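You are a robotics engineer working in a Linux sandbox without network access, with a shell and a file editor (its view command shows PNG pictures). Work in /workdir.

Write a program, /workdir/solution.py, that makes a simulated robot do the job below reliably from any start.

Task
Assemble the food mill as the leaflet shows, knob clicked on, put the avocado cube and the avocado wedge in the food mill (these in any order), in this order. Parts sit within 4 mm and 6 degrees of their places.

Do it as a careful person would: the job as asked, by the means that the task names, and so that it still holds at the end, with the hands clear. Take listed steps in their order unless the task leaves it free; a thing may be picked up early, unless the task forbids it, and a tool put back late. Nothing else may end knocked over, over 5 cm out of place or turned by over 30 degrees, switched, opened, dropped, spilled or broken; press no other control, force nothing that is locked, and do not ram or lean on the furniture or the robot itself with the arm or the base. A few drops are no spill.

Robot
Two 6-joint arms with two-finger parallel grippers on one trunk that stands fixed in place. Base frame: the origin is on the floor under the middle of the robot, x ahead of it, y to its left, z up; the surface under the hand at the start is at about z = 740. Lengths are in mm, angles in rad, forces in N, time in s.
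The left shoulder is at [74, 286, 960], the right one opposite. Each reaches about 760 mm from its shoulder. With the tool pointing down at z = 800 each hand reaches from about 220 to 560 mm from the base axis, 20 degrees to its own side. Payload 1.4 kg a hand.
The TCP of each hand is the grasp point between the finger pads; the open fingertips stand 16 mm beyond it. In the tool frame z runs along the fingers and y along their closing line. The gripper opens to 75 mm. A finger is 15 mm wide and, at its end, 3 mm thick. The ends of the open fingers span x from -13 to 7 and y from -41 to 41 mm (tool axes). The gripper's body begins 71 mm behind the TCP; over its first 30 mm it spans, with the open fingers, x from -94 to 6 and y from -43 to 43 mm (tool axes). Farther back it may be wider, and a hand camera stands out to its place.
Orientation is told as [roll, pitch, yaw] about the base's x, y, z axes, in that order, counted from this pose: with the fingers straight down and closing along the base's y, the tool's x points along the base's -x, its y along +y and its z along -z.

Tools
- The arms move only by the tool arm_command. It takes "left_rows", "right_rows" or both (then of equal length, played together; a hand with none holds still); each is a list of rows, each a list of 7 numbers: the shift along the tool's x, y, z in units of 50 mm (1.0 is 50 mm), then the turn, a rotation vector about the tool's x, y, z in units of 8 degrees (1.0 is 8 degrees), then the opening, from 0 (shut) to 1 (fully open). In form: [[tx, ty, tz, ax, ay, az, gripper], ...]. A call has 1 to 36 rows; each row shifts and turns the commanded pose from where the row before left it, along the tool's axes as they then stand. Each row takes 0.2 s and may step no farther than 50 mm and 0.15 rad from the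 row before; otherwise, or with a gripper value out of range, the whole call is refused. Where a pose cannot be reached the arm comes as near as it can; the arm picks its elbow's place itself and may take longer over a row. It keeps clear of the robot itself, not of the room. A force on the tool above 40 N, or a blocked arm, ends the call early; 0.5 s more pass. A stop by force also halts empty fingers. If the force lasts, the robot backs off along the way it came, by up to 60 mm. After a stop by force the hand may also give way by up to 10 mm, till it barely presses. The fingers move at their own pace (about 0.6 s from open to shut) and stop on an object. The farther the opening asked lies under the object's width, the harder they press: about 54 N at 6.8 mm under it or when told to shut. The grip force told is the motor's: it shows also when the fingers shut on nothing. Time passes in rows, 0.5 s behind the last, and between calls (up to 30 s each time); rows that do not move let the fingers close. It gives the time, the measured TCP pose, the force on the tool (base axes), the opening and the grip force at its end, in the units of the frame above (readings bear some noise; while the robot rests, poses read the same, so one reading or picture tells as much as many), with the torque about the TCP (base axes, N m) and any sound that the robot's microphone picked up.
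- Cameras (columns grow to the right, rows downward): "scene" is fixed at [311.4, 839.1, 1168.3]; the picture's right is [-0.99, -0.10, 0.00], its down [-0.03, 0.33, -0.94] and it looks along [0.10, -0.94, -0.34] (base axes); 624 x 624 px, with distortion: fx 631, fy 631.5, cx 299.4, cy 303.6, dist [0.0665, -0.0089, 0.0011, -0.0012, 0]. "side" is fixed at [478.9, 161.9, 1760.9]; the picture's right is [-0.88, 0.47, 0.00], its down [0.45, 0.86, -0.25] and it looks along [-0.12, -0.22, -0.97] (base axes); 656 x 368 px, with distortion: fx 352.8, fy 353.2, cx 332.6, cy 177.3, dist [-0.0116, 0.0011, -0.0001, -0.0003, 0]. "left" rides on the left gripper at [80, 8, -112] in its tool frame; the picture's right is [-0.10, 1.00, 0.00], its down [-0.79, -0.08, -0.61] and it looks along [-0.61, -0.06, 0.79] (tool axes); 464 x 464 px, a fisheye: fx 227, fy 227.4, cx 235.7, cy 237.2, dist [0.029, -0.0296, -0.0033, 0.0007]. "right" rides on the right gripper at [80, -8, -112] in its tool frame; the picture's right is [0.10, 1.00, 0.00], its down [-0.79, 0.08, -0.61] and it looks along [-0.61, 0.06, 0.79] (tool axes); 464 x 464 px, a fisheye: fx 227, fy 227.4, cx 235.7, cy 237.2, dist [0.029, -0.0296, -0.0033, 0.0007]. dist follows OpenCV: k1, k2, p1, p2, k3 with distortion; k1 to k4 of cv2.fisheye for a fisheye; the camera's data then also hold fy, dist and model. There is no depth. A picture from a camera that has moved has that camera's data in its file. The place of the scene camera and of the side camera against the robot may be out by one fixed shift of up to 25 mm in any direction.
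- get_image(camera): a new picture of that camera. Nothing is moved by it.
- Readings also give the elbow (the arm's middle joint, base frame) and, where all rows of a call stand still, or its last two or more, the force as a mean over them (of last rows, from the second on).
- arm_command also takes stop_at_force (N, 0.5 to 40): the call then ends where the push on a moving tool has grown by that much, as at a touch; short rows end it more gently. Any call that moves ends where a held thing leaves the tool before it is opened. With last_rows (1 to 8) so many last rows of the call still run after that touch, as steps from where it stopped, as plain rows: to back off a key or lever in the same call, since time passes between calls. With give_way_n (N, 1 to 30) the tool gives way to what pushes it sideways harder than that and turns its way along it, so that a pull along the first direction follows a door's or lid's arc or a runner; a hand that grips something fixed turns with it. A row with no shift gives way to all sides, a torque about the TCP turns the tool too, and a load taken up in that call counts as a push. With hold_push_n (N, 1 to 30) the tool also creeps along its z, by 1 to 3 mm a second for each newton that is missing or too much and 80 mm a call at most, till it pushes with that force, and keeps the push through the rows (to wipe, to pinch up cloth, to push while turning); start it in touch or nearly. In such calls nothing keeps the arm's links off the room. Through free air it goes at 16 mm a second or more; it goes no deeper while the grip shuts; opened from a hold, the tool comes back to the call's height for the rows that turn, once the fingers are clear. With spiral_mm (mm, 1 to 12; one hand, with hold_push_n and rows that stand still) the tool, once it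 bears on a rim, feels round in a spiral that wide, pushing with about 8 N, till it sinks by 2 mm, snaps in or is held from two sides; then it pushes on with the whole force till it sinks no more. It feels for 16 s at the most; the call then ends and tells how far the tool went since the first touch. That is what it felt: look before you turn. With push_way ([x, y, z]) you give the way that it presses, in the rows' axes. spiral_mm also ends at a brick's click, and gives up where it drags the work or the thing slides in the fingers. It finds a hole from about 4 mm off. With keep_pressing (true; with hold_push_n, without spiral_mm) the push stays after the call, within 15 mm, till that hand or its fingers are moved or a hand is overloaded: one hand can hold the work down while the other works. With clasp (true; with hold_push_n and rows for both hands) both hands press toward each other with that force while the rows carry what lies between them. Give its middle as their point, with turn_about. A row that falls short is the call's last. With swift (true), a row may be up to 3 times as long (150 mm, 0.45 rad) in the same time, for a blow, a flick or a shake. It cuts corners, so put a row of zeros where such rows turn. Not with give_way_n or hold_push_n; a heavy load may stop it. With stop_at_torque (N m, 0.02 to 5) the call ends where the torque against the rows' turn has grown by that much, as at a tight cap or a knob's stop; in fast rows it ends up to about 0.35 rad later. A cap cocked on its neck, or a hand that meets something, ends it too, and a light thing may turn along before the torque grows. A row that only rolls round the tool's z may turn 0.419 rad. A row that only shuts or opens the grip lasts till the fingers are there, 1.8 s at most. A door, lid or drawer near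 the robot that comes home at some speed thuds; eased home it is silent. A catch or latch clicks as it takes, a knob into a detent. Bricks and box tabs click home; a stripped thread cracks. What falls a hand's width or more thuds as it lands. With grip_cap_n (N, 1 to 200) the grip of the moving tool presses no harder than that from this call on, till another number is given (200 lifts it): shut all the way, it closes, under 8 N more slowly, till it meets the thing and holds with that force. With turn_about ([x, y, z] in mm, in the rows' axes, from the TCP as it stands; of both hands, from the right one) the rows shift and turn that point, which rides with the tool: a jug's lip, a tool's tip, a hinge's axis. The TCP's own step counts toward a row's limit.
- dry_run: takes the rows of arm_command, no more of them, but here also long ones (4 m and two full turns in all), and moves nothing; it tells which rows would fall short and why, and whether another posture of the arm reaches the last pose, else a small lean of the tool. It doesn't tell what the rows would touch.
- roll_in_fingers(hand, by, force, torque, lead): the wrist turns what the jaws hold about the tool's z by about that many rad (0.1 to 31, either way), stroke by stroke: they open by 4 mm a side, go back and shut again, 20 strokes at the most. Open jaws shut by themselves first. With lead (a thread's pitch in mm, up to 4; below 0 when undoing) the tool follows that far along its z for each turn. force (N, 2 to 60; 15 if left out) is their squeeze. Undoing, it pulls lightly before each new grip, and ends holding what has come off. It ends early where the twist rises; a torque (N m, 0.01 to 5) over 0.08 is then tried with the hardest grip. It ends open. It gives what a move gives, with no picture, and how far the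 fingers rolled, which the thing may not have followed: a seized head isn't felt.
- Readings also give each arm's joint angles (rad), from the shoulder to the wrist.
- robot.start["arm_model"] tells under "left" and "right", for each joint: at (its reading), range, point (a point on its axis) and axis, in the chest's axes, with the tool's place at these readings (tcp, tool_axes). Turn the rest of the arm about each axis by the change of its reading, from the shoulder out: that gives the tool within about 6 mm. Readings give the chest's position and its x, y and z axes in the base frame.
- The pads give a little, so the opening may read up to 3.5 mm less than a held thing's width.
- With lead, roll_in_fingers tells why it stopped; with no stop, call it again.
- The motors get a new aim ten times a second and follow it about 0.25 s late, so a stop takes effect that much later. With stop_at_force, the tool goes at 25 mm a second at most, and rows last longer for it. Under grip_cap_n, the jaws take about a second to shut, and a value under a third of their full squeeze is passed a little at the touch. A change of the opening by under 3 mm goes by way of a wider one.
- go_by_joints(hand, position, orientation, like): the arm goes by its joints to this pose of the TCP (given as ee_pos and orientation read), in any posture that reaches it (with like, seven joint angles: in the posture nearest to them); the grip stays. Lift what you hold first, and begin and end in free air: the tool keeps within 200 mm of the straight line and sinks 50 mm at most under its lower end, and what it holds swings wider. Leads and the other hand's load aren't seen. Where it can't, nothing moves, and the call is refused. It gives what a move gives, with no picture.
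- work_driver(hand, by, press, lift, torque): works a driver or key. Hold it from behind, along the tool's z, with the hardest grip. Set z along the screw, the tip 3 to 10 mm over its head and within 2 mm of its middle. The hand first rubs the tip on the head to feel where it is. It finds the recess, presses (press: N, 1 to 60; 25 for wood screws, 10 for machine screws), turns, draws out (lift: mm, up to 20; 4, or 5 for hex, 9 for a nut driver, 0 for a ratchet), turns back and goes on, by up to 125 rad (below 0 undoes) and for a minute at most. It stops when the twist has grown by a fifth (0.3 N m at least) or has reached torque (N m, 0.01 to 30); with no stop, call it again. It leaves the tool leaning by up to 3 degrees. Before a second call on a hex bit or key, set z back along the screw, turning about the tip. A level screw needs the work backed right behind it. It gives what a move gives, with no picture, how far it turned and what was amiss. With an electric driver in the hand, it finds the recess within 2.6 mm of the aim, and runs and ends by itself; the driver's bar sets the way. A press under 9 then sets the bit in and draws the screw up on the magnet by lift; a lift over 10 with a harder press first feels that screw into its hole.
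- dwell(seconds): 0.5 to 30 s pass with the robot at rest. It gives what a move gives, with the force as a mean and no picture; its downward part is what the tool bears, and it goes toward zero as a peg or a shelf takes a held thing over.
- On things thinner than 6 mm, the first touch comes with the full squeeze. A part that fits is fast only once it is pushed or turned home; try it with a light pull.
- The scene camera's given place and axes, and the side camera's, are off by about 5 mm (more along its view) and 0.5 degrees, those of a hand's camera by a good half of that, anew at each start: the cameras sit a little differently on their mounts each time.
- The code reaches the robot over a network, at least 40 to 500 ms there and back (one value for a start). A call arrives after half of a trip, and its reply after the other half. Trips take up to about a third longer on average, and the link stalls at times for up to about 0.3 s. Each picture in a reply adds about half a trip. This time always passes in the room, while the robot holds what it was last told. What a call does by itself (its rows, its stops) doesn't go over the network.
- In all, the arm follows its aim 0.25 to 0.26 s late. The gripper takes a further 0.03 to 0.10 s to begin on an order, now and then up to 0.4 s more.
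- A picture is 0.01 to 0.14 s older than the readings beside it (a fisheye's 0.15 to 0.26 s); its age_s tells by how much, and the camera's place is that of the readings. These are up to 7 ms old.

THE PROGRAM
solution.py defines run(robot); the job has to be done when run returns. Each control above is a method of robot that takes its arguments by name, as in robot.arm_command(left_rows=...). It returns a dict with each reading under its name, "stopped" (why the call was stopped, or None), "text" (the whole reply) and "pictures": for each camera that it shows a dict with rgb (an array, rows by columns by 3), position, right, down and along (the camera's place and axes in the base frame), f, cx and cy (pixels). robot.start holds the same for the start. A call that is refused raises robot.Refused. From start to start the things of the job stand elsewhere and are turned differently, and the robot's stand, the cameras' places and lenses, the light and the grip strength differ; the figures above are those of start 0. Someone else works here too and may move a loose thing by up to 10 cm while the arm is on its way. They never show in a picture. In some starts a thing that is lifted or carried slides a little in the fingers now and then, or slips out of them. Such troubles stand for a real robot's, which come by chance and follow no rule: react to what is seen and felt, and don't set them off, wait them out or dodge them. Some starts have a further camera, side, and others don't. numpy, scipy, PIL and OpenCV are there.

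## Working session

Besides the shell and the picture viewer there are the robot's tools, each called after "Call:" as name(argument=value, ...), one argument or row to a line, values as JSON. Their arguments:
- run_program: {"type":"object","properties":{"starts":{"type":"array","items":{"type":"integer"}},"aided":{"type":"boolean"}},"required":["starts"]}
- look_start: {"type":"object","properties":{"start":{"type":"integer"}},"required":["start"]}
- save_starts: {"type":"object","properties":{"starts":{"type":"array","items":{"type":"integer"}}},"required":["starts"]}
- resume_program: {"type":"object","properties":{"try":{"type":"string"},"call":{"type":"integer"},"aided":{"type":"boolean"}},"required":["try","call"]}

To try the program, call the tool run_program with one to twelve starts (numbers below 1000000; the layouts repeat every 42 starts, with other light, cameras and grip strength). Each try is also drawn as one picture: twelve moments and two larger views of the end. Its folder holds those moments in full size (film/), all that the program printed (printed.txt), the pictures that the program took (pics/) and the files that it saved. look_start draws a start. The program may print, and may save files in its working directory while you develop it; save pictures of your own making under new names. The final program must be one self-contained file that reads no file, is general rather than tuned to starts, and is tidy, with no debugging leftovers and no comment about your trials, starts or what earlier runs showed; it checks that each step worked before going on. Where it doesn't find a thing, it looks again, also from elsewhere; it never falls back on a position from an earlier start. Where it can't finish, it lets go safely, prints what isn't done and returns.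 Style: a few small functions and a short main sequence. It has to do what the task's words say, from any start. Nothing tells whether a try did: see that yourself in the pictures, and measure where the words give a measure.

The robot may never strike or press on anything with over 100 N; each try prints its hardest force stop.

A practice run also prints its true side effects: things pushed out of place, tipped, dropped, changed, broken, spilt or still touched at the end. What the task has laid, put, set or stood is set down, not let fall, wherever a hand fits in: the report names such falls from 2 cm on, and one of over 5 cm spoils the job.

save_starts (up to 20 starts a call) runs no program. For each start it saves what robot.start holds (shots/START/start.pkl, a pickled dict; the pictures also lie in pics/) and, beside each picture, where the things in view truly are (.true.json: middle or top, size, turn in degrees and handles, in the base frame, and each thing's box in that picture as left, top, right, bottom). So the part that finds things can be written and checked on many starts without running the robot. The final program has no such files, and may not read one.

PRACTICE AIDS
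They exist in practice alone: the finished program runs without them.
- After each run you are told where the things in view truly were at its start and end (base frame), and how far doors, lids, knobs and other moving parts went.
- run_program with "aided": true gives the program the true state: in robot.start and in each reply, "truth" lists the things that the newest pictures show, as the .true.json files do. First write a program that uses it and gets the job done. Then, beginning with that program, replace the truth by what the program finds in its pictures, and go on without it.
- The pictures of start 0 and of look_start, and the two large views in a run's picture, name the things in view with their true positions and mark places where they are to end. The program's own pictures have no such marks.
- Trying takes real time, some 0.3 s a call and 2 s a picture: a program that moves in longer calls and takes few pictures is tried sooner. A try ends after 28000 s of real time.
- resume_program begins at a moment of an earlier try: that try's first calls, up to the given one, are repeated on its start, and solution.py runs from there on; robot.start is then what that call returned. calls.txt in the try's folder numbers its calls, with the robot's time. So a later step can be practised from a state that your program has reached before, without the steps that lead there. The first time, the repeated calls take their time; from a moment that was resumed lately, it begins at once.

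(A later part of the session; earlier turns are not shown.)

```bash
cd /workdir; cat src/d_map.py src/e_things.py src/f_search.py src/g_room.py
```

```text
# ---------------------------------------------------------------- self-calibration from matched features

PLAY = np.radians([0.2, 0.15, 0.15, 0.2, 0.3, 0.25])
WORK_AREA = np.array([[150, -620], [760, 520]])


def counter_grid(step, z=TABLE):
    x, y = (np.arange(low, high, step) for low, high in WORK_AREA.T)
    return grid(x, y, [z]).reshape(len(x), len(y), 3)


def add_features(view):
    grey = cv2.cvtColor(view.rgb, cv2.COLOR_RGB2GRAY)
    sift = cv2.SIFT_create(contrastThreshold=0.012, edgeThreshold=8, enable_precise_upscale=True)
    keys, codes = sift.detectAndCompute(grey, cv2.erode(view.clear, np.ones((9, 9))))
    small = [i for i, key in enumerate(keys) if key.size < 9]
    view.spots = view.rays(np.array([keys[i].pt for i in small]).reshape(-1, 2))
    view.codes = np.sqrt(codes[small] / codes[small].sum(1, keepdims=True)) if small else np.zeros((0, 128))


def add_grain(view):
    """The counter's wood grain as seen from straight above, and where a whole patch of it shows."""
    places = counter_grid(1.5)
    pixels = view.project(places)
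    light = np.log(sample(view.rgb.astype(np.float32).sum(2), pixels) + 10)
    steep = norm(places - view.eye, axis=-1) < 1.8 * (view.eye[2] - TABLE)
    wood = (sample(colours(view)[..., WOOD] * view.clear, pixels) > 0.3) & steep
    view.grain = cv2.GaussianBlur(light, (0, 0), 1.2) - cv2.GaussianBlur(light, (0, 0), 4)
    view.grain_clear = ndimage.minimum_filter(wood, 37, mode='constant')
    view.grain_frame = view.frame


def grain_rays(view, cells):
    return unit(apply(inv(view.grain_frame), np.c_[WORK_AREA[0] + 1.5 * cells, np.full(len(cells), TABLE)]))


def match_grain(a, b):
    """Rays of the patches of counter that two views share."""
    found = []
    for row, column in 16 * np.argwhere((a.grain_clear & b.grain_clear)[::16, ::16]):
        if min(row, column, len(a.grain) - row - 1, len(a.grain[0]) - column - 1) < 24:
            continue
        score = cv2.matchTemplate(b.grain[row - 24:row + 25, column - 24:column + 25],
                                  a.grain[row - 14:row + 15, column - 14:column + 15], cv2.TM_CCOEFF_NORMED)
        r, c = np.unravel_index(score.argmax(), score.shape)
        if score[r, c] > 0.65 and 0 < r < 20 and 0 < c < 20:
            slope = np.array([score[r + 1, c] - score[r - 1, c], score[r, c + 1] - score[r, c - 1]]) / 2
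            bend = 2 * score[r, c] - np.array([score[r + 1, c] + score[r - 1, c], score[r, c + 1] + score[r, c - 1]])
            if bend.min() > 0.02:
                found.append([row, column, *(slope / bend + [row + r - 10, column + c - 10])])
    found = np.reshape(found, (-1, 4))
    return grain_rays(a, found[:, :2]), grain_rays(b, found[:, 2:])


def match_features(a, b):
    """Rays of the features that two views share."""
    if min(len(a.codes), len(b.codes)) < 3:
        return np.zeros((0, 3)), np.zeros((0, 3))
    likeness = a.codes @ b.codes.T
    best, rows = likeness.argmax(1), np.arange(len(likeness))
    second, first = np.partition(likeness, -2, axis=1)[:, -2:].T
    good = (likeness.argmax(0)[best] == rows) & (1 - first < 0.56 * (1 - second))
    good &= np.abs(skew(a.frame, a.spots, b.frame, b.spots[best])) < 30
    return a.spots[good], b.spots[best[good]]


def turned(frames, rays):
    return (frames[..., :3, :3] @ rays[..., None])[..., 0]


def skew(frames_a, rays_a, frames_b, rays_b):
    """How far (px) two rays are from meeting."""
    b, base = turned(frames_b, rays_b), frames_b[..., :3, 3] - frames_a[..., :3, 3]
    cross_a, cross_b = np.cross(base, turned(frames_a, rays_a)), np.cross(base, b)
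    return 227 * np.sum(cross_a * b, -1) / np.sqrt(np.sum(cross_a ** 2 + cross_b ** 2, -1) + 1)


def land(frames, rays, z=TABLE):
    """Where rays meet a level plane."""
    eye, way = frames[..., :3, 3], turned(frames, rays)
    return eye + way * (z - eye[..., 2:]) / way[..., 2:]


def apart_on_counter(frames_a, rays_a, frames_b, rays_b):
    gap = (land(frames_a, rays_a) - land(frames_b, rays_b))[..., :2] * [0.7, 0.4]
    return gap.reshape(gap.shape[:-2] + (-1,))


class Atlas:
    """All pictures so far. What they share tells how far each joint is from its reading."""

    def __init__(self):
        self.views, self.ties = [], []

    def extend(self, views):
        """Take in views and correct their poses."""
        first = len(self.views)
        for view in views:
            self.add(view)
        self.adjust([8, 4, 2, 1, 0.7], first)
        self.anchor(first)
        self.adjust([6, 4, 2, 1, 0.7, 0.5, 0.5], first)

    def add(self, view):
        add_features(view)
        gaps = [norm(old.eye - view.eye) for old in self.views]
        unlike = [gap + 200 * norm(old.frame[:3, :3] - view.frame[:3, :3]) for old, gap in zip(self.views, gaps)]
        for i in [i for i in np.argsort(unlike) if gaps[i] > 30][:8]:
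            self.ties.append((i, len(self.views), skew, *match_features(self.views[i], view)))
        self.views.append(view)

    def anchor(self, first):
        """Tie the views from first on to the counter's plane by its grain."""
        for view in self.views[first:]:
            add_grain(view)
        self.ties += [(i, j, apart_on_counter, *match_grain(self.views[i], self.views[j]))
                      for i, j, measure, _, _ in self.ties if j >= first and measure is skew]

    def adjust(self, widths, first):
        """Solve for the joint errors of the views from first on; widths (px) damp false matches."""
        ties = [tie for tie in self.ties if tie[1] >= first and len(tie[3])]
        free, steps = self.views[first:], np.vstack([np.zeros(6), 1e-4 * np.eye(6)])
        for width in widths:
            stiff, pull = self.expectation(free, first == 0)
            frames = {k: self.views[k].camera(self.views[k].error + steps)[:, None] for tie in ties for k in tie[:2]}
            for i, j, measure, rays_i, rays_j in ties:
                a, b = frames[i], frames[j]
                miss = measure(a[0], rays_i, b[0], rays_j)
                slope = 1e4 * (np.vstack([measure(a[1:], rays_i, b[0], rays_j), measure(a[0], rays_i, b[1:], rays_j)]) - miss)
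                slots = (6 * (np.array([[i], [j]]) - first) + np.arange(6)).ravel()
                slope, slots = slope[slots >= 0], slots[slots >= 0]
                trust = 4 / (1 + (miss / width) ** 2) ** 2 / max(1, width ** 2)
                stiff[np.ix_(slots, slots)] += slope * trust @ slope.T
                pull[slots] += slope @ (trust * miss)
            for view, change in zip(free, np.linalg.solve(stiff, pull).reshape(-1, 6)):
                view.correct(view.error - change)

    @staticmethod
    def expectation(views, learn):
        """Joint errors lie near each arm's offsets, or near each other while those are being learnt."""
        same = np.array([[a.arm is b.arm for b in views] for a in views])
        cover = np.kron(np.eye(len(views)), np.diag(PLAY ** 2)) + learn * np.kron(same, np.radians(3) ** 2 * np.eye(6))
        stiff = inv(cover)
        return stiff, stiff @ np.ravel([view.error - (not learn) * view.arm.offset for view in views])


ATLAS = Atlas()
# ---------------------------------------------------------------- the things (origin under the middle, z up)

class Thing(Shape):
    """A shape with a name and a pose. Its first piece is the one that stands out most in pictures.
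    lies are the groups of tilts that it may be found at. rests are the ways to put it down: the tilt at which it is
    let go, the tilt at which it settles, and its roll. twins are the turns that leave it the same.
    misses are the poses from which it could not be picked up."""

    def __init__(self, name, pieces, lines=(), lies=([0],), rests=((0, 0, 0),), twins=np.eye(4)[None]):
        super().__init__(pieces, [(line, ANY_EDGE) for line in lines])
        self.name, self.lies, self.rests, self.twins, self.frame, self.misses = name, lies, rests, twins, None, []
        terms = [(points, colour) for points, colour, _ in pieces if colour is not None]
        terms += [(np.vstack([along(line, 2) for line in lines]), EDGE)] if len(lines) else []
        marks, rng, skin = [], np.random.default_rng(0), cKDTree(self.skin)
        for points, colour in terms:
            halo = points + 8 * unit(points - points.mean(0))
            halo = halo[np.argsort(-skin.query(halo)[0])[:len(halo) // 2]]
            marks += [np.c_[rng.choice(spots, 48), np.full((48, 2), [colour, sign])] for spots, sign in ((points, 1), (halo, -0.7 * (colour != WOOD)))]
        self.marks = np.stack(marks, 1).reshape(-1, 5)

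    def missed_at(self, frame):
        return sum(norm((frame - miss)[:3, 3]) < 25 for miss in self.misses)

    @property
    def centre(self):
        return apply(self.frame, self.middle[None])[0]


def blade(radius, angle):
    return np.stack([radius * np.cos(angle), radius * np.sin(angle), 1 + 17.7 * (angle / np.pi - 0.5)], -1)


def chunk(length, taper):
    """A piece of avocado: widest at the top, and thinner toward its ends."""
    x, y, z = block([-10.75, -length / 2, 0], [10.75, length / 2, 23.3], 4).T
    end, flare = taper * (2 * y / length) ** 2, 0.88 + z / 95
    return np.stack([x * (1 - end) * flare, y * (1 if taper else flare), z + end * (10.5 - 1.3 * z)], -1)


POST_TOP, TUBE_TOP, RIM, SEAT = 106.0, 70.5, 68.0, 4.0
ANY_WAY, END_OR_SIDE = range(5, 125, 5), [(0, 0, 0), *grid([70, 90, 110], [90], [0, 180])]
ROUND = spin('z', np.radians(np.arange(0, 360, 10)))
SPRING_FLIP, KNOB_FLIP = pose(np.outer([20, 18], UP)) @ spin('x', np.pi)
HALF_TURN = np.linspace(0.5, 1.5, 64) * np.pi
CRANK_GRIP = lathe(*[(9.7 - 4.4 * s * s, 83.5 + 13.5 * s) for s in np.linspace(-1, 1, 13)]) + [48.6, 0, 0]

BASIN = Thing('basin', [(lathe((42, 0), (58, 18), (68, 44), (71, 66)), YELLOW, None), (lathe((50, 66), (66, 70)), GREY, None),
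                        (lathe((0, 4), (42, 4), step=3), None, None)],
              [ring(72.5, 72), ring(67, 72)])
HOPPER = Thing('hopper', [(block([87.5, -11, 50.2], [152, 11, 68], 6, 1.5), RED, LESS_RED), (block([74, -8, 57], [88, 8, 64]), None, None),
                          (lathe((40, SEAT), (45.6, SEAT), (46, 18), (71.6, RIM), (76, RIM), (60, 40)), None, None),
                          (lathe((60, 40), (76, 36.5), (64, 36), (64, 27), (53, 27), (48, 18), (48, 0)), None, None)],
               [ring(76, RIM), ring(71.6, RIM), ring(40, SEAT), ring(76, 36.5), ring(48, 0)], [[0], range(5, 35, 5)])
DISC = Thing('disc', [(lathe((0, 2), (44.5, 2)), GREY, None), (lathe((3.5, 8), (3.5, POST_TOP), (0, POST_TOP)), None, ANY_EDGE),
                      (lathe((7, 0), (7, 5)), None, None)], [ring(44.5, 2)], [[0], ANY_WAY], twins=ROUND)
PADDLE = Thing('paddle', [(CRANK_GRIP, RED, LESS_RED), (lathe((8.8, 0), (8.8, TUBE_TOP), (4.4, TUBE_TOP)), GREY, ANY_EDGE),
                          (blade(*grid(np.arange(9, 42.5, 1.5), HALF_TURN).T), GREY, None),
                          (block([9, -6, 66], [54, 6, 70]), GREY, None)],
               [np.vstack([blade(12, HALF_TURN[:1]), blade(42, HALF_TURN), blade(12, HALF_TURN[-1:])]), ring(4.4, TUBE_TOP)],
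               [[0, 3], ANY_WAY], [(55, 55, 28)])
SPRING = Thing('spring', [(lathe((7.2, 0), (7.2, 20)), GREY, ANY_EDGE), (lathe((6, 0), (6, 20)), EDGE, None)],
               [], [[0], [90]], END_OR_SIDE, np.vstack([ROUND, ROUND @ SPRING_FLIP]))
KNOB = Thing('knob', [(lathe((5, 0), (9.5, 0), (11.4, 1.9), (11.4, 16.1), (9.5, 18), (0, 18)), BLACK, LIGHTER)],
             [], [[0], [90], [30, 45, 60]], END_OR_SIDE, ROUND)
CUBE = Thing('avocado cube', [(chunk(28, 0), GREEN, LESS_GREEN)])
WEDGE = Thing('avocado wedge', [(chunk(47, 0.4), GREEN, LESS_GREEN)])
DISH = Thing('dish', [(along(rounded(116, 60, 14, 5), 2), BLUE, None), (along(rounded(122, 66, 17, 9), 2), None, None),
                      (block([-55, -27, 3], [55, 27, 4]), None, None)], [rounded(126, 70, 19, 9)])
BOARD = Thing('board', [(along(rounded(150, 100, 10, 12), 2), EDGE, None), (block([-74, -49, 11], [74, 49, 12]), WOOD, None),
                        (lathe((3.5, 12), (3.5, 34)) - [28, 0, 0], EDGE, None), (lathe((3.5, 12), (3.5, 22)) + [52, -28, 0], EDGE, None)],
              [rounded(150, 100, 10, 10)])
BIG_PARTS = [BASIN, HOPPER, DISC, PADDLE]
THINGS = BIG_PARTS + [DISH, BOARD, WEDGE, CUBE, KNOB, SPRING]
# ---------------------------------------------------------------- finding the things

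def blend(views, pictures, places):
    """Mean of what the views show at these places; a picture's last channel is its weight."""
    total = np.float32(0)
    for view, picture in zip(views, pictures):
        nearness = np.minimum(1, (250 / norm(places - view.eye, axis=-1, keepdims=True)) ** 3).astype(np.float32)
        total = total + nearness * sample(picture, view.project(places))
    return total[..., :-1] / (total[..., -1:] + 10)


def weighted(picture, weight):
    return (255 * np.dstack([picture, np.ones(weight.shape)]) * weight[..., None]).astype(np.uint8)


class Volume:
    """For each small cell of the space over the counter, the mean colours that the views show in its direction."""
    CELL = np.array([3.0, 3.0, 4.0])

    def __init__(self, views, without=()):
        self.low, self.views = np.r_[WORK_AREA[0], TABLE - 4], views
        pictures = [weighted(colours(view), view.clear * (depth_picture(view, skins(without)) == 1e4)) for view in views]
        self.cells = np.stack([blend(views, pictures, counter_grid(3, z)).astype(np.float16) for z in TABLE + np.arange(-4, 156, 4)], 2)
        self.find_counter()

    def bare(self):
        """The same without the big parts, next to which another thing hardly stands out."""
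        return Volume(self.views, BIG_PARTS)

    def find_counter(self):
        """The cells over the counter, and how far each lies behind the foot of the leaflets that lean at its back."""
        wood = ndimage.binary_opening(self.cells[:, :, 1, WOOD] > 0.6, np.ones((3, 3)))
        labels = ndimage.label(wood)[0]
        wood, rows = wood & (np.bincount(labels.ravel())[labels] > 1000), np.arange(len(wood))[:, None]
        hull = cv2.convexHull(np.argwhere(wood)[:, ::-1].astype(np.int32))
        self.counter = cv2.fillConvexPoly(np.zeros(wood.shape, np.uint8), hull, 1) > 0
        foot = ndimage.median_filter(np.where(self.counter.any(0), (wood * rows).max(0), len(rows)), 41)
        filled = ndimage.grey_closing(foot, 75)  # a deep, narrow notch is a thing's shadow
        self.behind = 3 * np.maximum(rows - np.where(filled - foot > 20, filled, foot), 0)
        self.counter = ndimage.binary_erosion(self.counter & (self.behind == 0))

    def match(self, thing, places, count=None):
        """How well the colours at these places of a thing's marks agree with it."""
        colour, sign = thing.marks[:count, 3].astype(int), thing.marks[:count, 4]
        i, j, k = (np.clip((places[..., n] - self.low[n]) / self.CELL[n] + 0.5, 0, self.cells.shape[n] - 1).astype(np.int32)
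                   for n in range(3))
        return (self.cells[i, j, k, colour] * (self.counter[i, j] | (sign < 0) | (thing is HOPPER))).astype(np.float32) @ sign / (sign > 0).sum()

    def draw_cells(self, thing, heights, rng):
        """Random places at these heights where a patch of the thing's main colour stands out."""
        layers = self.cells[..., int(thing.marks[0, 3])].astype(np.float32).transpose(2, 0, 1)
        weight = np.maximum(layers - ndimage.uniform_filter(layers, (1, 13, 13)), 0) ** 3 * (self.counter | (thing is HOPPER)) + 1e-9
        sums = np.cumsum(weight, dtype=float)
        ends = np.r_[0, sums.reshape(len(layers), -1)[:, -1]]
        k = np.clip(np.round((heights - self.low[2]) / self.CELL[2]).astype(int), 0, len(layers) - 1)
        _, i, j = np.unravel_index(np.searchsorted(sums, rng.uniform(ends[k], ends[k + 1])), layers.shape)
        return np.c_[np.c_[i, j] * self.CELL[:2] + self.low[:2], heights]


def guesses(thing, volume, floors, tilts, rng, count=100000):
    """Poses at which a thing, resting at one of these heights, agrees with the colours: best first."""
    yaw, roll = rng.uniform(-np.pi, np.pi, (2, 3000))
    turns = (spin('z', yaw) @ spin('y', np.radians(rng.choice(tilts, 3000))) @ spin('z', roll)).astype(np.float32)
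    marks, lowest = apply(turns, thing.marks[:, :3]), (turns[:, 2, :3] @ thing.skin[::len(thing.skin) // 400 + 1].T).min(1)
    which = rng.integers(3000, size=count)
    keys = marks[:, ::len(thing.marks) // 48]
    key = keys.mean(1)[which] if keys[0].std(0).max() < 20 else keys[which, rng.integers(48, size=count)]
    z = rng.choice(floors, count) - lowest[which]
    at = volume.draw_cells(thing, z + key[:, 2], rng) - key
    for number, keep in ((16, 12000), (64, 2000), (None, 2000)):
        best = np.argsort(-volume.match(thing, at[:, None] + marks[which, :number], number))[:keep]
        at, which = at[best], which[best]
    frames = distinct(thing, pose(at) @ turns[which], 30)
    freedom = np.array([1, 1, 0.3, 0, 0, 50 / thing.size]) + (len(tilts) > 1) * np.array([0, 0, 0.5, 1, 1, 0])
    for step in (4, 3, 3, 2, 2, 1.5, 1):
        moves = rng.normal(0, step, (len(frames), 20, 6)) * freedom * (np.arange(20) > 0)[:, None]
        tries = about(apply(frames, thing.middle[None]), nudge(moves)) @ frames[:, None]
        scores = volume.match(thing, apply(tries, thing.marks[:, :3]))
        frames = tries[np.arange(len(frames)), scores.argmax(1)]
    return frames[np.argsort(-scores.max(1))]


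def distinct(thing, frames, count):
    """The first poses that differ from those before them in place or turn."""
    axis = frames[:, :3, 1 if thing in (CUBE, WEDGE) else 2]
    keys = np.hstack([apply(frames, thing.middle[None])[:, 0] / 14, 2 * (axis[:, None] * axis[..., None]).reshape(-1, 9)])
    kept, left = [], np.arange(len(frames))
    while len(left) and len(kept) < count:
        kept.append(left[0])
        left = left[norm(keys[left] - keys[left[0]], axis=1) > 1]
    return frames[kept]


def best_views(views, thing, frame, count):
    points = apply(frame, thing.skin[::len(thing.skin) // 50])
    worth = [np.mean(sample(view.clear, view.project(points))) ** 2 / norm(points.mean(0) - view.eye) for view in views]
    return [views[i] for i in np.argsort(worth)[::-1][:count] if worth[i] > 0]


def level(frame):
    """Whether a thing stands straight on an end or lies flat on its side."""
    return abs(frame[2, 2]) * norm(frame[2, :2]) < 0.017


def refine(thing, frame, views, others):
    """A thing's pose from its edges, starting at frame, and the share of its outline that lies on edges."""
    centre, tilt = apply(frame, thing.middle[None])[0], 0.1 if level(frame) else 10

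    def place(x, i, j):
        return pose(x[..., 6 + 3 * j:9 + 3 * j]) @ about(centre, nudge(x[..., :6])) @ frame

    spread = np.r_[6, 6, 3, tilt, tilt, 15, np.repeat([view.play for view in views], 3)]
    x, hits, counts = fit([thing], views, place, spread, others=[others] * len(views))
    return about(centre, nudge(x[:6])) @ frame, hits.sum() / (counts.sum() + 10)


def best_lie(thing, frame, views, others):
    """A small round thing's pose, tried anew by its edges alone for each way in which it may lie."""
    tilt, yaw = np.radians([(0, 0), *grid([45], range(0, 360, 90)), *grid([90], range(0, 180, 30))]).T
    frames = pose(apply(frame, thing.middle[None])) @ spin('z', yaw) @ spin('y', tilt) @ pose(-thing.middle)
    return max((refine(thing, frame, views, others) for frame in frames), key=lambda fitted: fitted[1] + 0.04 * level(fitted[0]))[0]


def find(thing, volume, floors, hints):
    """The pose at which a thing shows best, or None; hints are poses that are tried besides the guesses."""
    others, best, rng = cKDTree(np.vstack([obstacles(thing, CLUTTER), UP])), (0, 0, None), np.random.default_rng(0)

    def setting(frame):
        return best_views(volume.views, thing, frame, 7 if thing.size < 35 else 5), others.data[others.query_ball_point(frame[:3, 3], 180)]

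    def possible(frames):
        middles = apply(frames, thing.middle[None])[..., 0, :]
        floating = thing.size < 35 and (middles[..., 2] > TABLE + 38) & (others.query(middles)[0] > 25)
        return (others.query(middles)[0] > 6 * (thing is not BOARD)) > floating

    for turn in range(4):
        space = volume.bare if turn % 2 and thing not in BIG_PARTS else volume
        for tilts in thing.lies:
            frames = guesses(thing, space, TABLE + np.array(floors), tilts, rng)
            for guess in [*hints, *distinct(thing, frames[possible(frames)], 5 if thing.size < 35 else 3)]:
                frame, share = refine(thing, guess, *setting(guess))
                score = share ** 2 * space.match(thing, apply(frame, thing.marks[:, :3])) * (1 + 0.2 * level(frame))
                score *= (possible(frame) >= possible(guess)) * 0.6 ** thing.missed_at(frame)
                best, hints = max(best, (score, share, frame), key=lambda entry: entry[0]), []
        if best[1] > 0.55:
            break
    _, share, frame = best
    find.share = share  # dev
    if share < (0.42 if thing in (CUBE, WEDGE) else 0.32):
        return None
    return best_lie(thing, frame, *setting(frame)) if thing in (KNOB, SPRING) else frame


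def hole_contrast(frame, views):
    """How clearly the views show a dark spot in the lower face of a knob at this pose; below 0 if they show none."""
    total, spots = 0, frame @ pose(grid(*[np.arange(-4, 5)] * 2, [0]))
    for view in views:
        middle, around = (np.log(sample(view.rgb, view.project(apply(spots, ring(r, 0, 16)))).mean(-1) + 6) for r in (1.5, 6))
        contrast, way = np.max(np.percentile(around, 15, 1) - middle.mean(1)), view.eye - frame[:3, 3]
        seen = sample(view.clear, view.project(apply(frame, ring(10, 0, 12)))).all()
        total += seen * max(-unit(way) @ frame[:3, 2] - 0.3, 0) * (contrast - 0.15) / (way @ way)
    return total


def orient_knob(views):
    """The knob's outline is alike from both ends: its hole tells which one is the lower."""
    KNOB.frame = max(KNOB.frame, KNOB.frame @ KNOB_FLIP, key=lambda frame: hole_contrast(frame, views))
# ---------------------------------------------------------------- what stands in the way

def clutter(volume, known):
    """Points on top of whatever else hides the counter, on the leaflets, and over the neighbours' low things."""
    places, pictures = counter_grid(3), []
    for view in volume.views:
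        colour, free = colours(view), depth_picture(view, places[volume.counter]) < 1e4
        free &= cv2.erode(depth_picture(view, known), np.ones((11, 11))) == 1e4
        pictures.append(weighted(1 - colour[..., WOOD] * (1 - colour[..., YELLOW]), view.clear * free))
    solid = np.mean([blend(volume.views, pictures, counter_grid(3, z))[..., 0] for z in TABLE + np.arange(0, 80, 10)], 0) > 0.45
    apart = cKDTree(known[:, :2]).query(places[..., :2], distance_upper_bound=15)[0]
    solid = ndimage.binary_opening(solid & volume.counter & (apart > 14), np.ones((5, 5)))  # next to a thing, it is shadow
    places[ndimage.binary_dilation(solid, iterations=2), 2] = TABLE + 86
    places[volume.behind > 0, 2] = TABLE + 1.4 * volume.behind[volume.behind > 0]
    places[:, ~ndimage.binary_dilation(volume.counter.any(0), iterations=12), 2] = TABLE + 25
    return places[(places[..., 2] > TABLE) & (apart > 5)]


class Relief:
    """The height of a cloud of points seen from above, widened by each of some margins."""
    CELL = 1.5

    def __init__(self, points, margins=(2, 4.5, 7.5, 12)):
        self.low = points[:, :2].min(0) - 30
        cells = ((points[:, :2] - self.low) / self.CELL).astype(int)
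        top = np.full(cells.max(0) + 20, TABLE, np.float32)
        np.maximum.at(top, tuple(cells.T), points[:, 2].astype(np.float32))
        discs = [cv2.getStructuringElement(cv2.MORPH_ELLIPSE, (2 * round(margin / self.CELL) + 1,) * 2) for margin in margins]
        self.layers = np.dstack([cv2.dilate(top, disc) for disc in discs])

    def headroom(self, frames, body):
        """How far a body stays above the relief at each of these poses, for each margin."""
        flat, out = frames.reshape(-1, 4, 4).astype(np.float32), [np.zeros((0, self.layers.shape[2]))]
        for first in range(0, len(flat), 200):
            points = apply(flat[first:first + 200], body.astype(np.float32))
            i, j = (np.clip((points[..., n] - self.low[n]) / self.CELL, 0, self.layers.shape[n] - 1).astype(np.int32) for n in (0, 1))
            out.append((points[..., 2:] - self.layers[i, j]).min(1))
        return np.vstack(out).reshape(frames.shape[:-2] + self.layers.shape[2:])

    def crowding(self, frames, body):
        """A cost that grows as the body comes near the relief; inf where it touches."""
        room = self.headroom(frames, body)
        return np.where(room[..., 0] > 0.8, rising(room, 2.5, 0) @ [3, 3, 1, 0.4][:room.shape[-1]], np.inf)


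def skins(things):
    return np.vstack([np.zeros((0, 3))] + [apply(thing.frame, thing.skin) for thing in things if thing.frame is not None])


def obstacles(*but):
    return skins(thing for thing in THINGS + [CLUTTER] if thing not in but)


CLUTTER = Shape([(np.zeros((1, 3)), None, None)])
CLUTTER.frame = np.eye(4)
```

```bash
cd /workdir; cat src/h_arm.py src/i_plan.py
```

```text
# ---------------------------------------------------------------- the arms

EASY = np.array([[-1.2, -0.9, 1.1, -0.9, 1.1, -0.9], [1.8, 1.4, 2.5, 1.1, 2.04, 0.9]])
HARD = np.array([[-2.0, -1.4, 0.5, -1.4, 0.3, -1.95], [2.6, 1.9, 2.9, 1.38, 2.84, 1.95]])
LIMITS = np.array([[-2.55, -1.51, 0.06, -1.51, 0.06, -2.04], [3.0, 2.04, 3.03, 1.51, 3.08, 2.04]])
STIFFNESS = np.array([80e3, 80e3, 80e3, 10e3, 10e3, 10e3])  # N mm / rad
CAMERA = np.array([80.0, 0.0, -112.0])
HAND_BALLS = np.array([[x, side * y, z, radius] for side in (1, -1) for x, y, z, radius in [  # as the robot guards itself
    (-2, 32, 3, 12), (-3, 51, -57, 12), (-20, 29, -45, 33), (-77, 44, -65, 18), (85, 8, -119, 11), (-60, 0, -162, 18)]])
ARM_RADII = np.r_[[45] * 6, 65, 65, HAND_BALLS[:, 3] + 12]


def slide(start, end, shares):
    """Poses on the straight way between two poses."""
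    return start @ nudge(np.outer(shares, six(inv(start) @ end)))


def gap(a, b):
    """How far two poses are apart: mm and degrees."""
    way = six(inv(a) @ b)
    return norm(way[..., :3], axis=-1), norm(way[..., 3:], axis=-1)


def trunk_gap(tools):
    """How far a hand stays from the trunk's platform and from the shoulders that stand on it."""
    x, y, z = np.moveaxis(apply(tools, HAND_BALLS[:, :3]), -1, 0)
    platform = np.hypot(np.maximum(x - PLATFORM_EDGE[0], 0), np.maximum(z - PLATFORM_EDGE[2], 0))
    return np.min(np.minimum(platform, np.hypot(x - 27, np.abs(y) - 300) - 96) - HAND_BALLS[:, 3], -1)


def arm_balls(side, tools):
    """The middles of the balls that fill the forearm, the wrist and the hand."""
    elbow, end = (frame[:, :3, 3] for frame in links(side, inverse(side, tools))[1:3])
    return np.hstack([np.linspace(elbow, end, 6, axis=1), apply(tools, np.vstack([-HAND, 66 * UP - HAND, HAND_BALLS[:, :3]]))])


def arm_gap(side, tools, others):
    """How far an arm at each of its poses stays from the other arm at any of that one's."""
    apart = norm(arm_balls(side, tools)[:, :, None, None] - arm_balls(-side, others), axis=-1)
    return (apart - ARM_RADII[:, None, None] - ARM_RADII).min((1, 2, 3))


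class Arm:
    """Its true joint angles are the readings q plus offset; aim is the pose that it was last told.
    load is the thing in its fingers, and hold that thing's pose in the tool's frame;
    refused are the poses that the robot would not take it to."""

    def __init__(self, robot, name):
        self.robot, self.name, self.side = robot, name, 1 if name == 'right' else -1
        self.offset = self.usual_offset = np.zeros(6)
        self.opening, self.load, self.hold, self.other, self.heard, self.refused = 75.0, None, None, None, '', []
        self.read(robot.start)
        self.aim = forward(self.side, self.q)
        self.mount = self.stated = inv(self.aim) @ picture_frame(robot.start['pictures'][name])

    def read(self, reply):
        turn = Rotation.from_euler('xyz', reply[self.name + '_orientation']).as_matrix()
        self.q = inverse(self.side, pose(reply[self.name + '_ee_pos'], turn) @ spin('y', np.pi))
        self.width, self.reply = reply[self.name + '_width'], reply
        self.heard += str(reply.get('heard', ''))
        self.correct(self.offset)

    def correct(self, offset):
        self.offset, self.tool = offset, forward(self.side, self.q + offset)
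        if self.load:
            self.load.frame = self.tool @ self.hold

    def strain(self, tools):
        """A cost that grows toward the joints' limits and the robot's own body; inf beyond them."""
        q = inverse(self.side, tools)
        near = (20 - trunk_gap(forward(self.side, q - self.offset))[..., None]) / 18
        over = np.concatenate([((q[..., None, :] - EASY) / (HARD - EASY)).max(-2), near], -1)
        for refused in self.refused:
            over[norm((tools - refused) * [100, 100, 100, 1], axis=(-2, -1)) < 35] = 1
        return np.where((over < 1).all(-1), 2 * np.sum(np.maximum(over, 0) ** 2, -1) + 0.4 * (q[..., 1] - 0.4) ** 2, np.inf)

    def rows(self, aims):
        steps = six(inv(np.array([self.aim, *aims[:-1]])) @ aims) / [50, 50, 50, 8, 8, 8]
        return {self.name + '_rows': [[*step, self.opening / 75] for step in steps.tolist()]}

    def can_follow(self, aims):
        return 'short' not in self.robot.dry_run(**self.rows(aims[::-(len(aims) // 36 + 1)][::-1]))['text']

    def send(self, aims, **how):
        for first in range(0, len(aims), 36):
            self.read(self.robot.arm_command(**self.rows(aims[first:first + 36]), **how))
            self.aim = aims[first:first + 36][-1]
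            if self.reply['stopped'] or 'out of reach' in self.reply['text']:
                self.aim = forward(self.side, self.q)
                raise Trouble(f"the {self.name} arm stopped: {self.reply['stopped'] or 'out of reach'}")

    def shift(self, target):
        """Straight to a pose, allowing for the sag that the arm has now; gives how far above it the hand stays."""
        end = forward(self.side, np.clip(self.joints(target @ inv(self.tool) @ self.aim), *LIMITS))
        count = int(max(np.divide(gap(self.aim, end), [8, 4]))) + 1
        self.send(slide(self.aim, end, np.minimum(np.arange(1, count + 3) / count, 1)))
        return self.tool[2, 3] - target[2, 3]

    def push(self, forces):
        """Bear harder on what the hand touches, by each of these forces in turn."""
        tips = forward(self.side, self.q + np.vstack([np.zeros(6), 1e-4 * np.eye(6)]))[:, :3, 3]
        torques = np.asarray(forces) @ (1e4 * (tips[1:] - tips[0])).T
        self.send(forward(self.side, inverse(self.side, self.aim) + torques / STIFFNESS))

    def set_fingers(self, opening, force=200):
        self.opening = opening
        self.send(np.array([self.aim] * 6), grip_cap_n=force)

    def joints(self, tools):
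        path = inverse(self.side, tools)
        if np.isnan(path).any():
            raise Trouble(f'the {self.name} arm does not reach that far')
        return path

    def swing(self, path, step):
        """The aims along a path of true joint angles."""
        path = np.vstack([np.linspace(a, b, 8, endpoint=False) for a, b in zip(path, path[1:])] + [path[-1]])
        tools = forward(self.side, path)
        run = np.r_[0, np.cumsum(np.max(np.divide(gap(tools[:-1], tools[1:]), [[step], [6.5]]), 0))]
        marks = np.linspace(0, run[-1], int(run[-1]) + 2)
        path = np.stack([np.interp(marks, run, column) for column in path.T], -1)
        return forward(self.side, np.clip(path - self.offset, *LIMITS))

    def route(self, target):
        """The aims that lead straight up, over everything in an arch, and straight down to a pose."""
        self.correct(self.usual_offset)
        body, ceiling = hand_skin(max(self.width, self.opening))[::2], Relief(obstacles(self.load), [26])
        body = np.vstack([body, apply(self.hold, self.load.skin[::len(self.load.skin) // 300 + 1])]) if self.load else body
        room = 22 + (self.load.size / 4 if self.load else 0)  # a load sags

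        def free(tools):
            lowest = (tools[..., 2, :3] @ body.T).min(-1) + tools[..., 2, 3]
            return (ceiling.headroom(tools, body)[..., 0] > room) & (lowest > TABLE + (45 if self.load else 120)) & (trunk_gap(tools) > 15)

        ends = []
        for end in (self.tool, target):
            column = lifted(end, np.arange(0, 200, 5.0))
            last = (free(column[:-1]) | np.isnan(inverse(self.side, column[1:])).any(1) | (np.arange(39) == 38)
                    | (np.isinf(self.strain(column[1:])) & np.isfinite(self.strain(column[:-1])))).argmax()
            ends.append(self.joints(column[np.r_[0, :last + 1]]))
        line, raises = np.linspace(ends[0][-1], ends[1][-1], 30), np.outer(np.arange(0, 0.7, 0.025), [0, -1, 0, 0, 0, 0])
        need = free(forward(self.side, line[:, None] + raises)).argmax(1)
        need = np.minimum(np.maximum.accumulate(need), np.maximum.accumulate(need[::-1])[::-1])
        arch = line + raises[1] * ndimage.uniform_filter1d(ndimage.maximum_filter1d(need, 5).astype(float), 5)[:, None]
        legs = [(np.vstack([ends[0], arch[:1]]), 15), (arch, 25 if self.load else 35), (np.vstack([arch[-1:], ends[1][::-1]]), 15)]
        aims = np.vstack([self.swing(*leg)[1:] for leg in legs])
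        return np.vstack([slide(self.aim, aims[0], [0.33, 0.67]), aims, aims[[-1, -1]]])

    def travel(self, target):
        self.send(self.route(target))

    def approach(self, target, height):
        """Travel to a height over a pose, unless the robot would not go all the way down to it."""
        aims = self.route(lifted(target, height))
        if self.can_follow(np.vstack([aims, self.swing(self.joints(lifted(target, [height, height / 2, 0])), 15)])):
            self.send(aims)
            return True
        self.refused.append(target)
        return False

    def park(self):
        self.travel(pointing([290, -400 * self.side, 1000], -0.3 * self.side, 0.25))
        if not self.load:
            self.set_fingers(75)

    def restart(self):
        """Park after anything may have happened, and tell the arm its pose anew."""
        self.read(self.robot.dwell(seconds=1))
        self.load = self.load if self.width > 3 else None
        self.park()
        turn = Rotation.from_matrix((self.aim @ spin('y', np.pi))[:3, :3]).as_euler('xyz')
        self.read(self.robot.go_by_joints(hand=self.name, position=self.aim[:3, 3].tolist(), orientation=turn.tolist(),
                                          like=self.reply[self.name + '_joint angles']))

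    def look(self, play=0.0):
        view = View(self.robot.get_image(camera=self.name)['pictures'][self.name], self, play)
        mask_hands(view, (view.tool, self.width))
        self.q = view.q
        self.correct(self.offset)
        return view
# ---------------------------------------------------------------- choosing grips and poses

def grips(spots, pads, headings=(0,), pitches=np.r_[-40:70:5, 70:150:10]):
    """Tool poses in a thing's frame that bring one of the pads (tool frame) to one of its spots."""
    heading, pitch, i, j = grid(headings, pitches, range(len(spots)), range(len(pads))).T
    return pointing(np.array(spots)[i], np.radians(heading), np.radians(pitch)) @ pose(-np.array(pads)[j])


def end_grips(thing, pads):
    """Tool poses that take a round thing by its two ends."""
    return pose(thing.middle) @ spin('x', np.pi / 2) @ grips([(0, 0, 0)], pads, [0], [50, 70, 90, 110, 130])


def chunk_grips(spots, headings, cost):
    """Groups of grips on a piece of avocado; they cost more the farther they are turned from these headings."""
    return [(cost + skew ** 2 / 300, grips(spots, [PAD], np.unique(np.add.outer(headings, [-skew, skew])), range(-40, 65, 10)))
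            for skew in (0, 15, 30)]


class Step:
    """A thing's groups of grips, each with a cost; the opening before, and the widths and force of, a good grip; how far the
    fingers must rise to clear it; what it sits on in the mill and how high; and from what height over its seat on it must be
    within a tolerance of its way in. doubt is the cost of each grip for each arm; it grows as grips are tried."""

    def __init__(self, thing, groups, opening, widths, force, clear, base=None, seat=0, entry=RIM, tolerance=3):
        self.thing, self.opening, self.widths, self.force, self.clear = thing, opening, widths, force, clear
        self.base, self.seat, self.entry, self.tolerance, self.goal, self.done = base, seat, entry, tolerance, None, False
        self.poses = np.vstack([poses for _, poses in groups])
        self.doubt = np.tile(np.concatenate([np.full(len(poses), cost, float) for cost, poses in groups]), (2, 1))


CORNER, TIP, PAD, DEEP = (2, 0, 14), (0, 0, 12), (-1, 0, 9), (-4, 0, 4)
SPARE = 12  # by so much the fingers open to let go
AROUND = range(0, 360, 10)
STEPS = [
    Step(HOPPER, [(0, grips([(102, 0, 60)], [DEEP], [0, 180]))], 37, (17, 26), 200, 22, BASIN, 37.5, 12, 3),
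    Step(DISC, [(0, grips([(0, 0, 96)], [DEEP])), (0, grips([(0, 0, 72)], [PAD], pitches=range(50, 150, 10)))],
         21, (4, 10), 200, 25, HOPPER, SEAT + 1, 15, 2),
    Step(PADDLE, [(0, grips([(0, 0, 44), (0, 0, 54)], [DEEP], AROUND)), (4, grips([(48.6, 0, 84)], [TIP], AROUND))],
         32, (14, 22), 200, 55, DISC, 5, POST_TOP - 5, 1.2),
    Step(SPRING, [(0, grips([(0, 0, 16.5)], [TIP])), (1, grips([(0, 0, 15)], [CORNER])), (2, end_grips(SPRING, [TIP, CORNER]))],
         30, (12.4, 22), 20, 18, DISC, 5 + TUBE_TOP, POST_TOP - 5 - TUBE_TOP, 1.5),
    Step(KNOB, [(0, grips([(0, 0, 12)], [PAD, TIP])), (1, grips([(0, 0, 7)], [PAD, TIP], pitches=range(100, 270, 5))),
                (1, end_grips(KNOB, [PAD, TIP, CORNER]))], 37, (15, 26), 200, 18, DISC, 94, POST_TOP - 94, 1.4),
    Step(WEDGE, chunk_grips([(0, 0, 13)], [0, 180], 0)[:2] + chunk_grips([(0, -6, 16), (0, 6, 16)], [90, 270], 7), 60, (12, 50), 12, 22),
    Step(CUBE, chunk_grips([(0, 0, 16)], [0, 90, 180, 270], 0), 46, (12, 38), 12, 22)]


def hold_costs(arms, step, poses, frames, rise, more=np.zeros((0, 3))):
    """For each pose of a thing, each arm and each grip: how awkward it is to hold it there and to go straight up by rise.
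    more are points that will be in the way besides what is there now."""
    tools, hand = frames[:, None] @ poses, hand_skin(step.opening)
    _, firsts, tilts = np.unique(np.round(frames[:, 2, :3], 3) + 0, axis=0, return_index=True, return_inverse=True)
    own = np.array([Relief(apply(frames[i], step.thing.skin), (2, 4.5)).crowding(tools[i], hand) for i in firsts])
    own = np.minimum(own, 15) if any(arm.load for arm in arms) and len(poses) <= len(step.thing.twins) else own
    blind = ~past_trunk(apply(tools, CAMERA[None])[..., 0, :], tools[..., :3, 3] - 20 * UP)
    own = own[tilts.ravel()] + 4 * tools[..., 2, 1] ** 2 + 0.5 * tools[..., 2, 2] + 0.5 + 3 * blind
    cost, alive = np.full(own.shape + (len(arms),), np.inf), np.isfinite(own)
    cost[alive] = np.stack([np.maximum(arm.strain(tools[alive]), arm.strain(lifted(tools[alive], rise))) for arm in arms], -1)
    alive = np.isfinite(cost).any(-1)
    cost[alive] += (own[alive] + Relief(np.vstack([obstacles(step.thing), more])).crowding(tools[alive], hand))[:, None]
    return cost.swapaxes(1, 2)


def next_step():
    return next(step for step in STEPS if not step.done)


def shut_in(arms, step):
    """Whether the finished mill will be in the way of the good grips on a thing."""
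    frames, mill = step.thing.frame @ step.thing.twins, apply(BASIN.frame, lathe((76, 106), (58, 106), (58, 145), (0, 155)))
    if norm(step.thing.centre - BASIN.centre) > 220:
        return False
    now, later = (hold_costs(arms, step, step.poses, frames, 60, more).min() for more in (mill[:0], mill))
    return later > max(now + 3, 9)


def seat(step, yaw):
    """A part's pose in the mill: upright, under its way in."""
    return pose(apply(step.base.frame, (step.seat + step.entry) * UP[None])[0] - step.entry * UP) @ spin('z', yaw)


def hooked(goal, tilt=15, back=6):
    """The hopper's pose with its handle raised by tilt, so that only its far side dips into the basin, and drawn back."""
    return goal @ about([-72, 0, 36], nudge([back, 0, 0, 0, -tilt, 0]))


def seat_goals(arms, step, poses):
    """A part's poses in the mill, and the cost of holding it there for each pose, arm and grip."""
    goals = seat(step, np.radians(np.arange(0, 360, 10)))
    costs = hold_costs(arms, step, poses, goals, step.entry + 40)
    if step.thing is HOPPER:  # its handle must not overhang what is still to be fetched
        waiting = cKDTree(skins(later.thing for later in STEPS[1:])[:, :2])
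        costs += hold_costs(arms, step, poses, hooked(goals), 25) / 2 + 5 * rising(waiting.query(apply(goals, np.array([[135, 0, 0]]))[:, :, :2])[0], 130, 20)[..., None]
    return goals, costs


def avocado_goals(arms, step, poses):
    """The same for a piece of avocado that is as low in the hopper as it and the hand can go. One grip stands for all."""
    world, grip, rng = Relief(obstacles(step.thing), [1.5, 4.5, 7.5]), poses[len(poses) // 100], np.random.default_rng(0)
    low, high = np.array([[-np.pi, 20, -np.pi, -0.5, -0.4], [np.pi, 42, np.pi, 1.0, 0.4]])
    goals, costs = np.tile(np.eye(4), (2, 1, 1)), np.full((2, 2, len(poses)), np.inf)
    for side, arm in enumerate(arms):
        hand, draws = hand_skin(SPARE + (arm.width if arm.load else 24)), rng.uniform(low, high, (6000, 5))
        for spread in (0.06, 0.04, 0.02, 0.01, 0):
            around, out, heading, pitch, lean = draws.T
            spots = DISC.frame[:3, 3] + out[:, None] * spin('z', around)[:, :3, 0]
            tools = pointing(spots, heading, pitch) @ spin('x', lean) @ pose(-np.array(PAD))
            cost = np.maximum(arm.strain(lifted(tools, 30)), arm.strain(lifted(tools, 140)))
            draws, tools, cost = (each[np.argsort(cost)[:max(np.sum(cost < 4), 1)]] for each in (draws, tools, cost))
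            needs = [1, -6, -15] - np.minimum(world.headroom(tools @ inv(grip), step.thing.skin[::3]), world.headroom(tools, hand) - 2)
            height = needs[:, :2].max(1)
            cost += (height - 30) / 5 + 1.5 * (needs[:, 2] > height)
            draws = (draws[np.argsort(cost)[:20], None] + rng.normal(0, spread * (high - low), (20, 30, 5))).reshape(-1, 5)
        best = cost.argmin()
        goals[side], costs[side, side] = lifted(tools[best], height[best]) @ inv(grip), cost[best] if height[best] < 62 else np.inf
    return goals, costs


def resting_poses(thing):
    """Poses in which a thing can be let go on the way, at the roomiest spot of each stretch of the counter, and how it settles."""
    spots = grid(np.arange(270, 530, 15), np.arange(-260, 260, 13), [TABLE]).reshape(-1, 5, 8, 3).swapaxes(0, 1).reshape(5, -1, 3)
    room = np.minimum(cKDTree(obstacles(thing)[::3, :2]).query(spots[..., :2])[0], cKDTree(CLUTTER.brink).query(spots)[0] - 30)
    spots = spots[range(5), room.argmax(1)][room.max(1) > min(thing.size + 8, room.max() - 1)]
    *tilts, roll = np.radians(thing.rests).T
    turns = (ROUND[::2, None, None] @ spin('y', np.transpose(tilts)) @ spin('z', roll)[:, None]).reshape(-1, 2, 4, 4)
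    points = apply(turns, thing.skin[::3])
    under = np.concatenate([points.mean(-2)[..., :2], points[..., 2:].min(-2)], -1)
    return (pose(spots[:, None, None] - under) @ turns).reshape(-1, 2, 4, 4)


def detour(arms, step, poses, start, goal_costs):
    """Cost, arm, grip and resting poses of the best move after which a thing can be gripped anew."""
    firsts, seconds = np.argsort(start.min(0))[:120], np.isfinite(goal_costs).any((0, 1))
    rests = resting_poses(step.thing)
    costs = start[:, firsts] + hold_costs(arms, step, poses[firsts], rests[:, 0], 60) + gap(rests[:, 0], rests[:, 1])[1][:, None, None] / 10
    best = np.argsort(costs.min((1, 2)))[:300]
    rests, costs = rests[best], costs[best]
    twins = rests[:, 1, None] @ step.thing.twins[::18 if step.thing.rests is END_OR_SIDE else 2]
    onward = hold_costs(arms, step, step.poses[seconds], twins.reshape(-1, 4, 4), 60) + (goal_costs.min(0) + step.doubt)[:, seconds]
    costs += onward.reshape(len(rests), 1, -1).min(-1, keepdims=True, initial=30) + (5 if step.base else 12)
    rest, side, grip = np.unravel_index(costs.argmin(), costs.shape)
    return costs.min(), side, firsts[grip], rests[rest]


def plan(arms, step, poses, start):
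    """For these grips and their cost at the start: the best arm and grip, and the thing's pose in the mill or its resting poses."""
    find_goals = seat_goals if step.base else avocado_goals
    if step is next_step():
        goals, costs = find_goals(arms, step, poses)
        goal, side, grip = np.unravel_index((start + costs).argmin(), costs.shape)
        options = [((start + costs).min(), side, grip, goals[[goal]])]
        if options[0][0] > 7:
            options.append(detour(arms, step, poses, start, costs if poses is step.poses else find_goals(arms, step, step.poses)[1]))
    else:
        options = [detour(arms, step, poses, start, 0 * step.doubt[None])]
    cost, *choice = min(options, key=lambda option: option[0])
    if np.isinf(cost):
        raise Trouble(f'no grip brings the {step.thing.name} to its place')
    plan.cost = cost  # dev
    return choice


def choose_grip(arms, step):
    frames = step.thing.frame @ step.thing.twins
    start = hold_costs(arms, step, step.poses, frames, 60) + step.doubt
    side, grip, _ = plan(arms, step, step.poses, start.min(0))
    step.thing.frame = frames[start[:, side, grip].argmin()]
    return arms[side], step.poses[grip]


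def choose_goal(arms, arm, step):
    holds = arm.hold @ step.thing.twins
    start = np.array([[0 if each is arm else np.inf] * len(holds) for each in arms])
    _, twin, goals = plan(arms, step, inv(holds), start)
    arm.hold = holds[twin]
    return goals


def viewpoints(arm, spot, tools):
    """Poses from which an arm sees a spot over the mill from the side, while the other hand is at these poses:
    the best, and then ones that leave more and more room between the arms."""
    draws = np.random.default_rng(0).uniform([-np.pi, 0.3, 180, -1.7, -0.05, -0.7], [np.pi, 0.9, 320, 1.7, 0.5, 0.7], (30000, 6))
    bearing, slope, distance, roll, up, across = draws.T
    views = (pointing(spot, bearing, np.pi / 2 - slope) @ pose(-np.outer(distance, UP)) @ spin('z', roll)
             @ spin('x', across) @ spin('y', -up) @ pose(-CAMERA))
    crosswise = np.abs(np.sin(bearing - azimuth(spot - apply(tools[0], CAMERA[None])[0])))
    sights = np.vstack([apply(BASIN.frame, ring(78, 95, 12)), spot + ring(15, 0, 6), spot + ring(15, 25, 6)])
    hidden = 1 - sample(arm.sight.clear, arm.sight.project(apply(arm.sight.tool @ inv(views), sights))).mean(1)
    cost = arm.strain(views) + distance / 50 + 6 * (1 - crosswise) + 4 * np.abs(slope - 0.5) + 20 * hidden
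    order = np.argsort(cost)[:min(2500, np.isfinite(cost).sum())]
    views, cost, hand = views[order], cost[order], hand_skin(arm.opening)[::5]
    way = forward(arm.side, np.linspace(inverse(arm.side, views), arm.q + arm.offset, 14)[:9])
    room = np.min([arm_gap(arm.side, poses, tools[::3]) for poses in way], 0)
    cost += 20 * rising(room, 35, -5) + 30 * rising(Relief(obstacles(), [20]).headroom(views, hand)[:, 0], 40, 10)
    needed = 0
    for i in np.argsort(cost)[:np.sum(cost < 22)]:
        if room[i] > needed:
            needed = room[i] + 3
            yield views[i]


def overhead(arm, spot):
    """The easiest pose from which an arm looks down on a spot."""
    heading, pitch, back, height = grid(np.radians(np.arange(0, 360, 15)), np.arange(-0.3, 0.7, 0.1), range(0, 210, 20), range(1000, 1120, 20)).T
    eyes = np.outer(height, UP) + spot * [1, 1, 0] - back[:, None] * spin('z', heading)[:, :3, 0]
    tools = pointing(eyes, heading, pitch) @ pose(-CAMERA)
    slant = np.arctan2(back, height - spot[2])
    cost = arm.strain(tools) + 8 * slant + 20 * rising(pitch - slant, 0, 0.4) + 20 * rising(tools[:, 2, 3], 960, 920)
    return tools[cost.argmin()]
```

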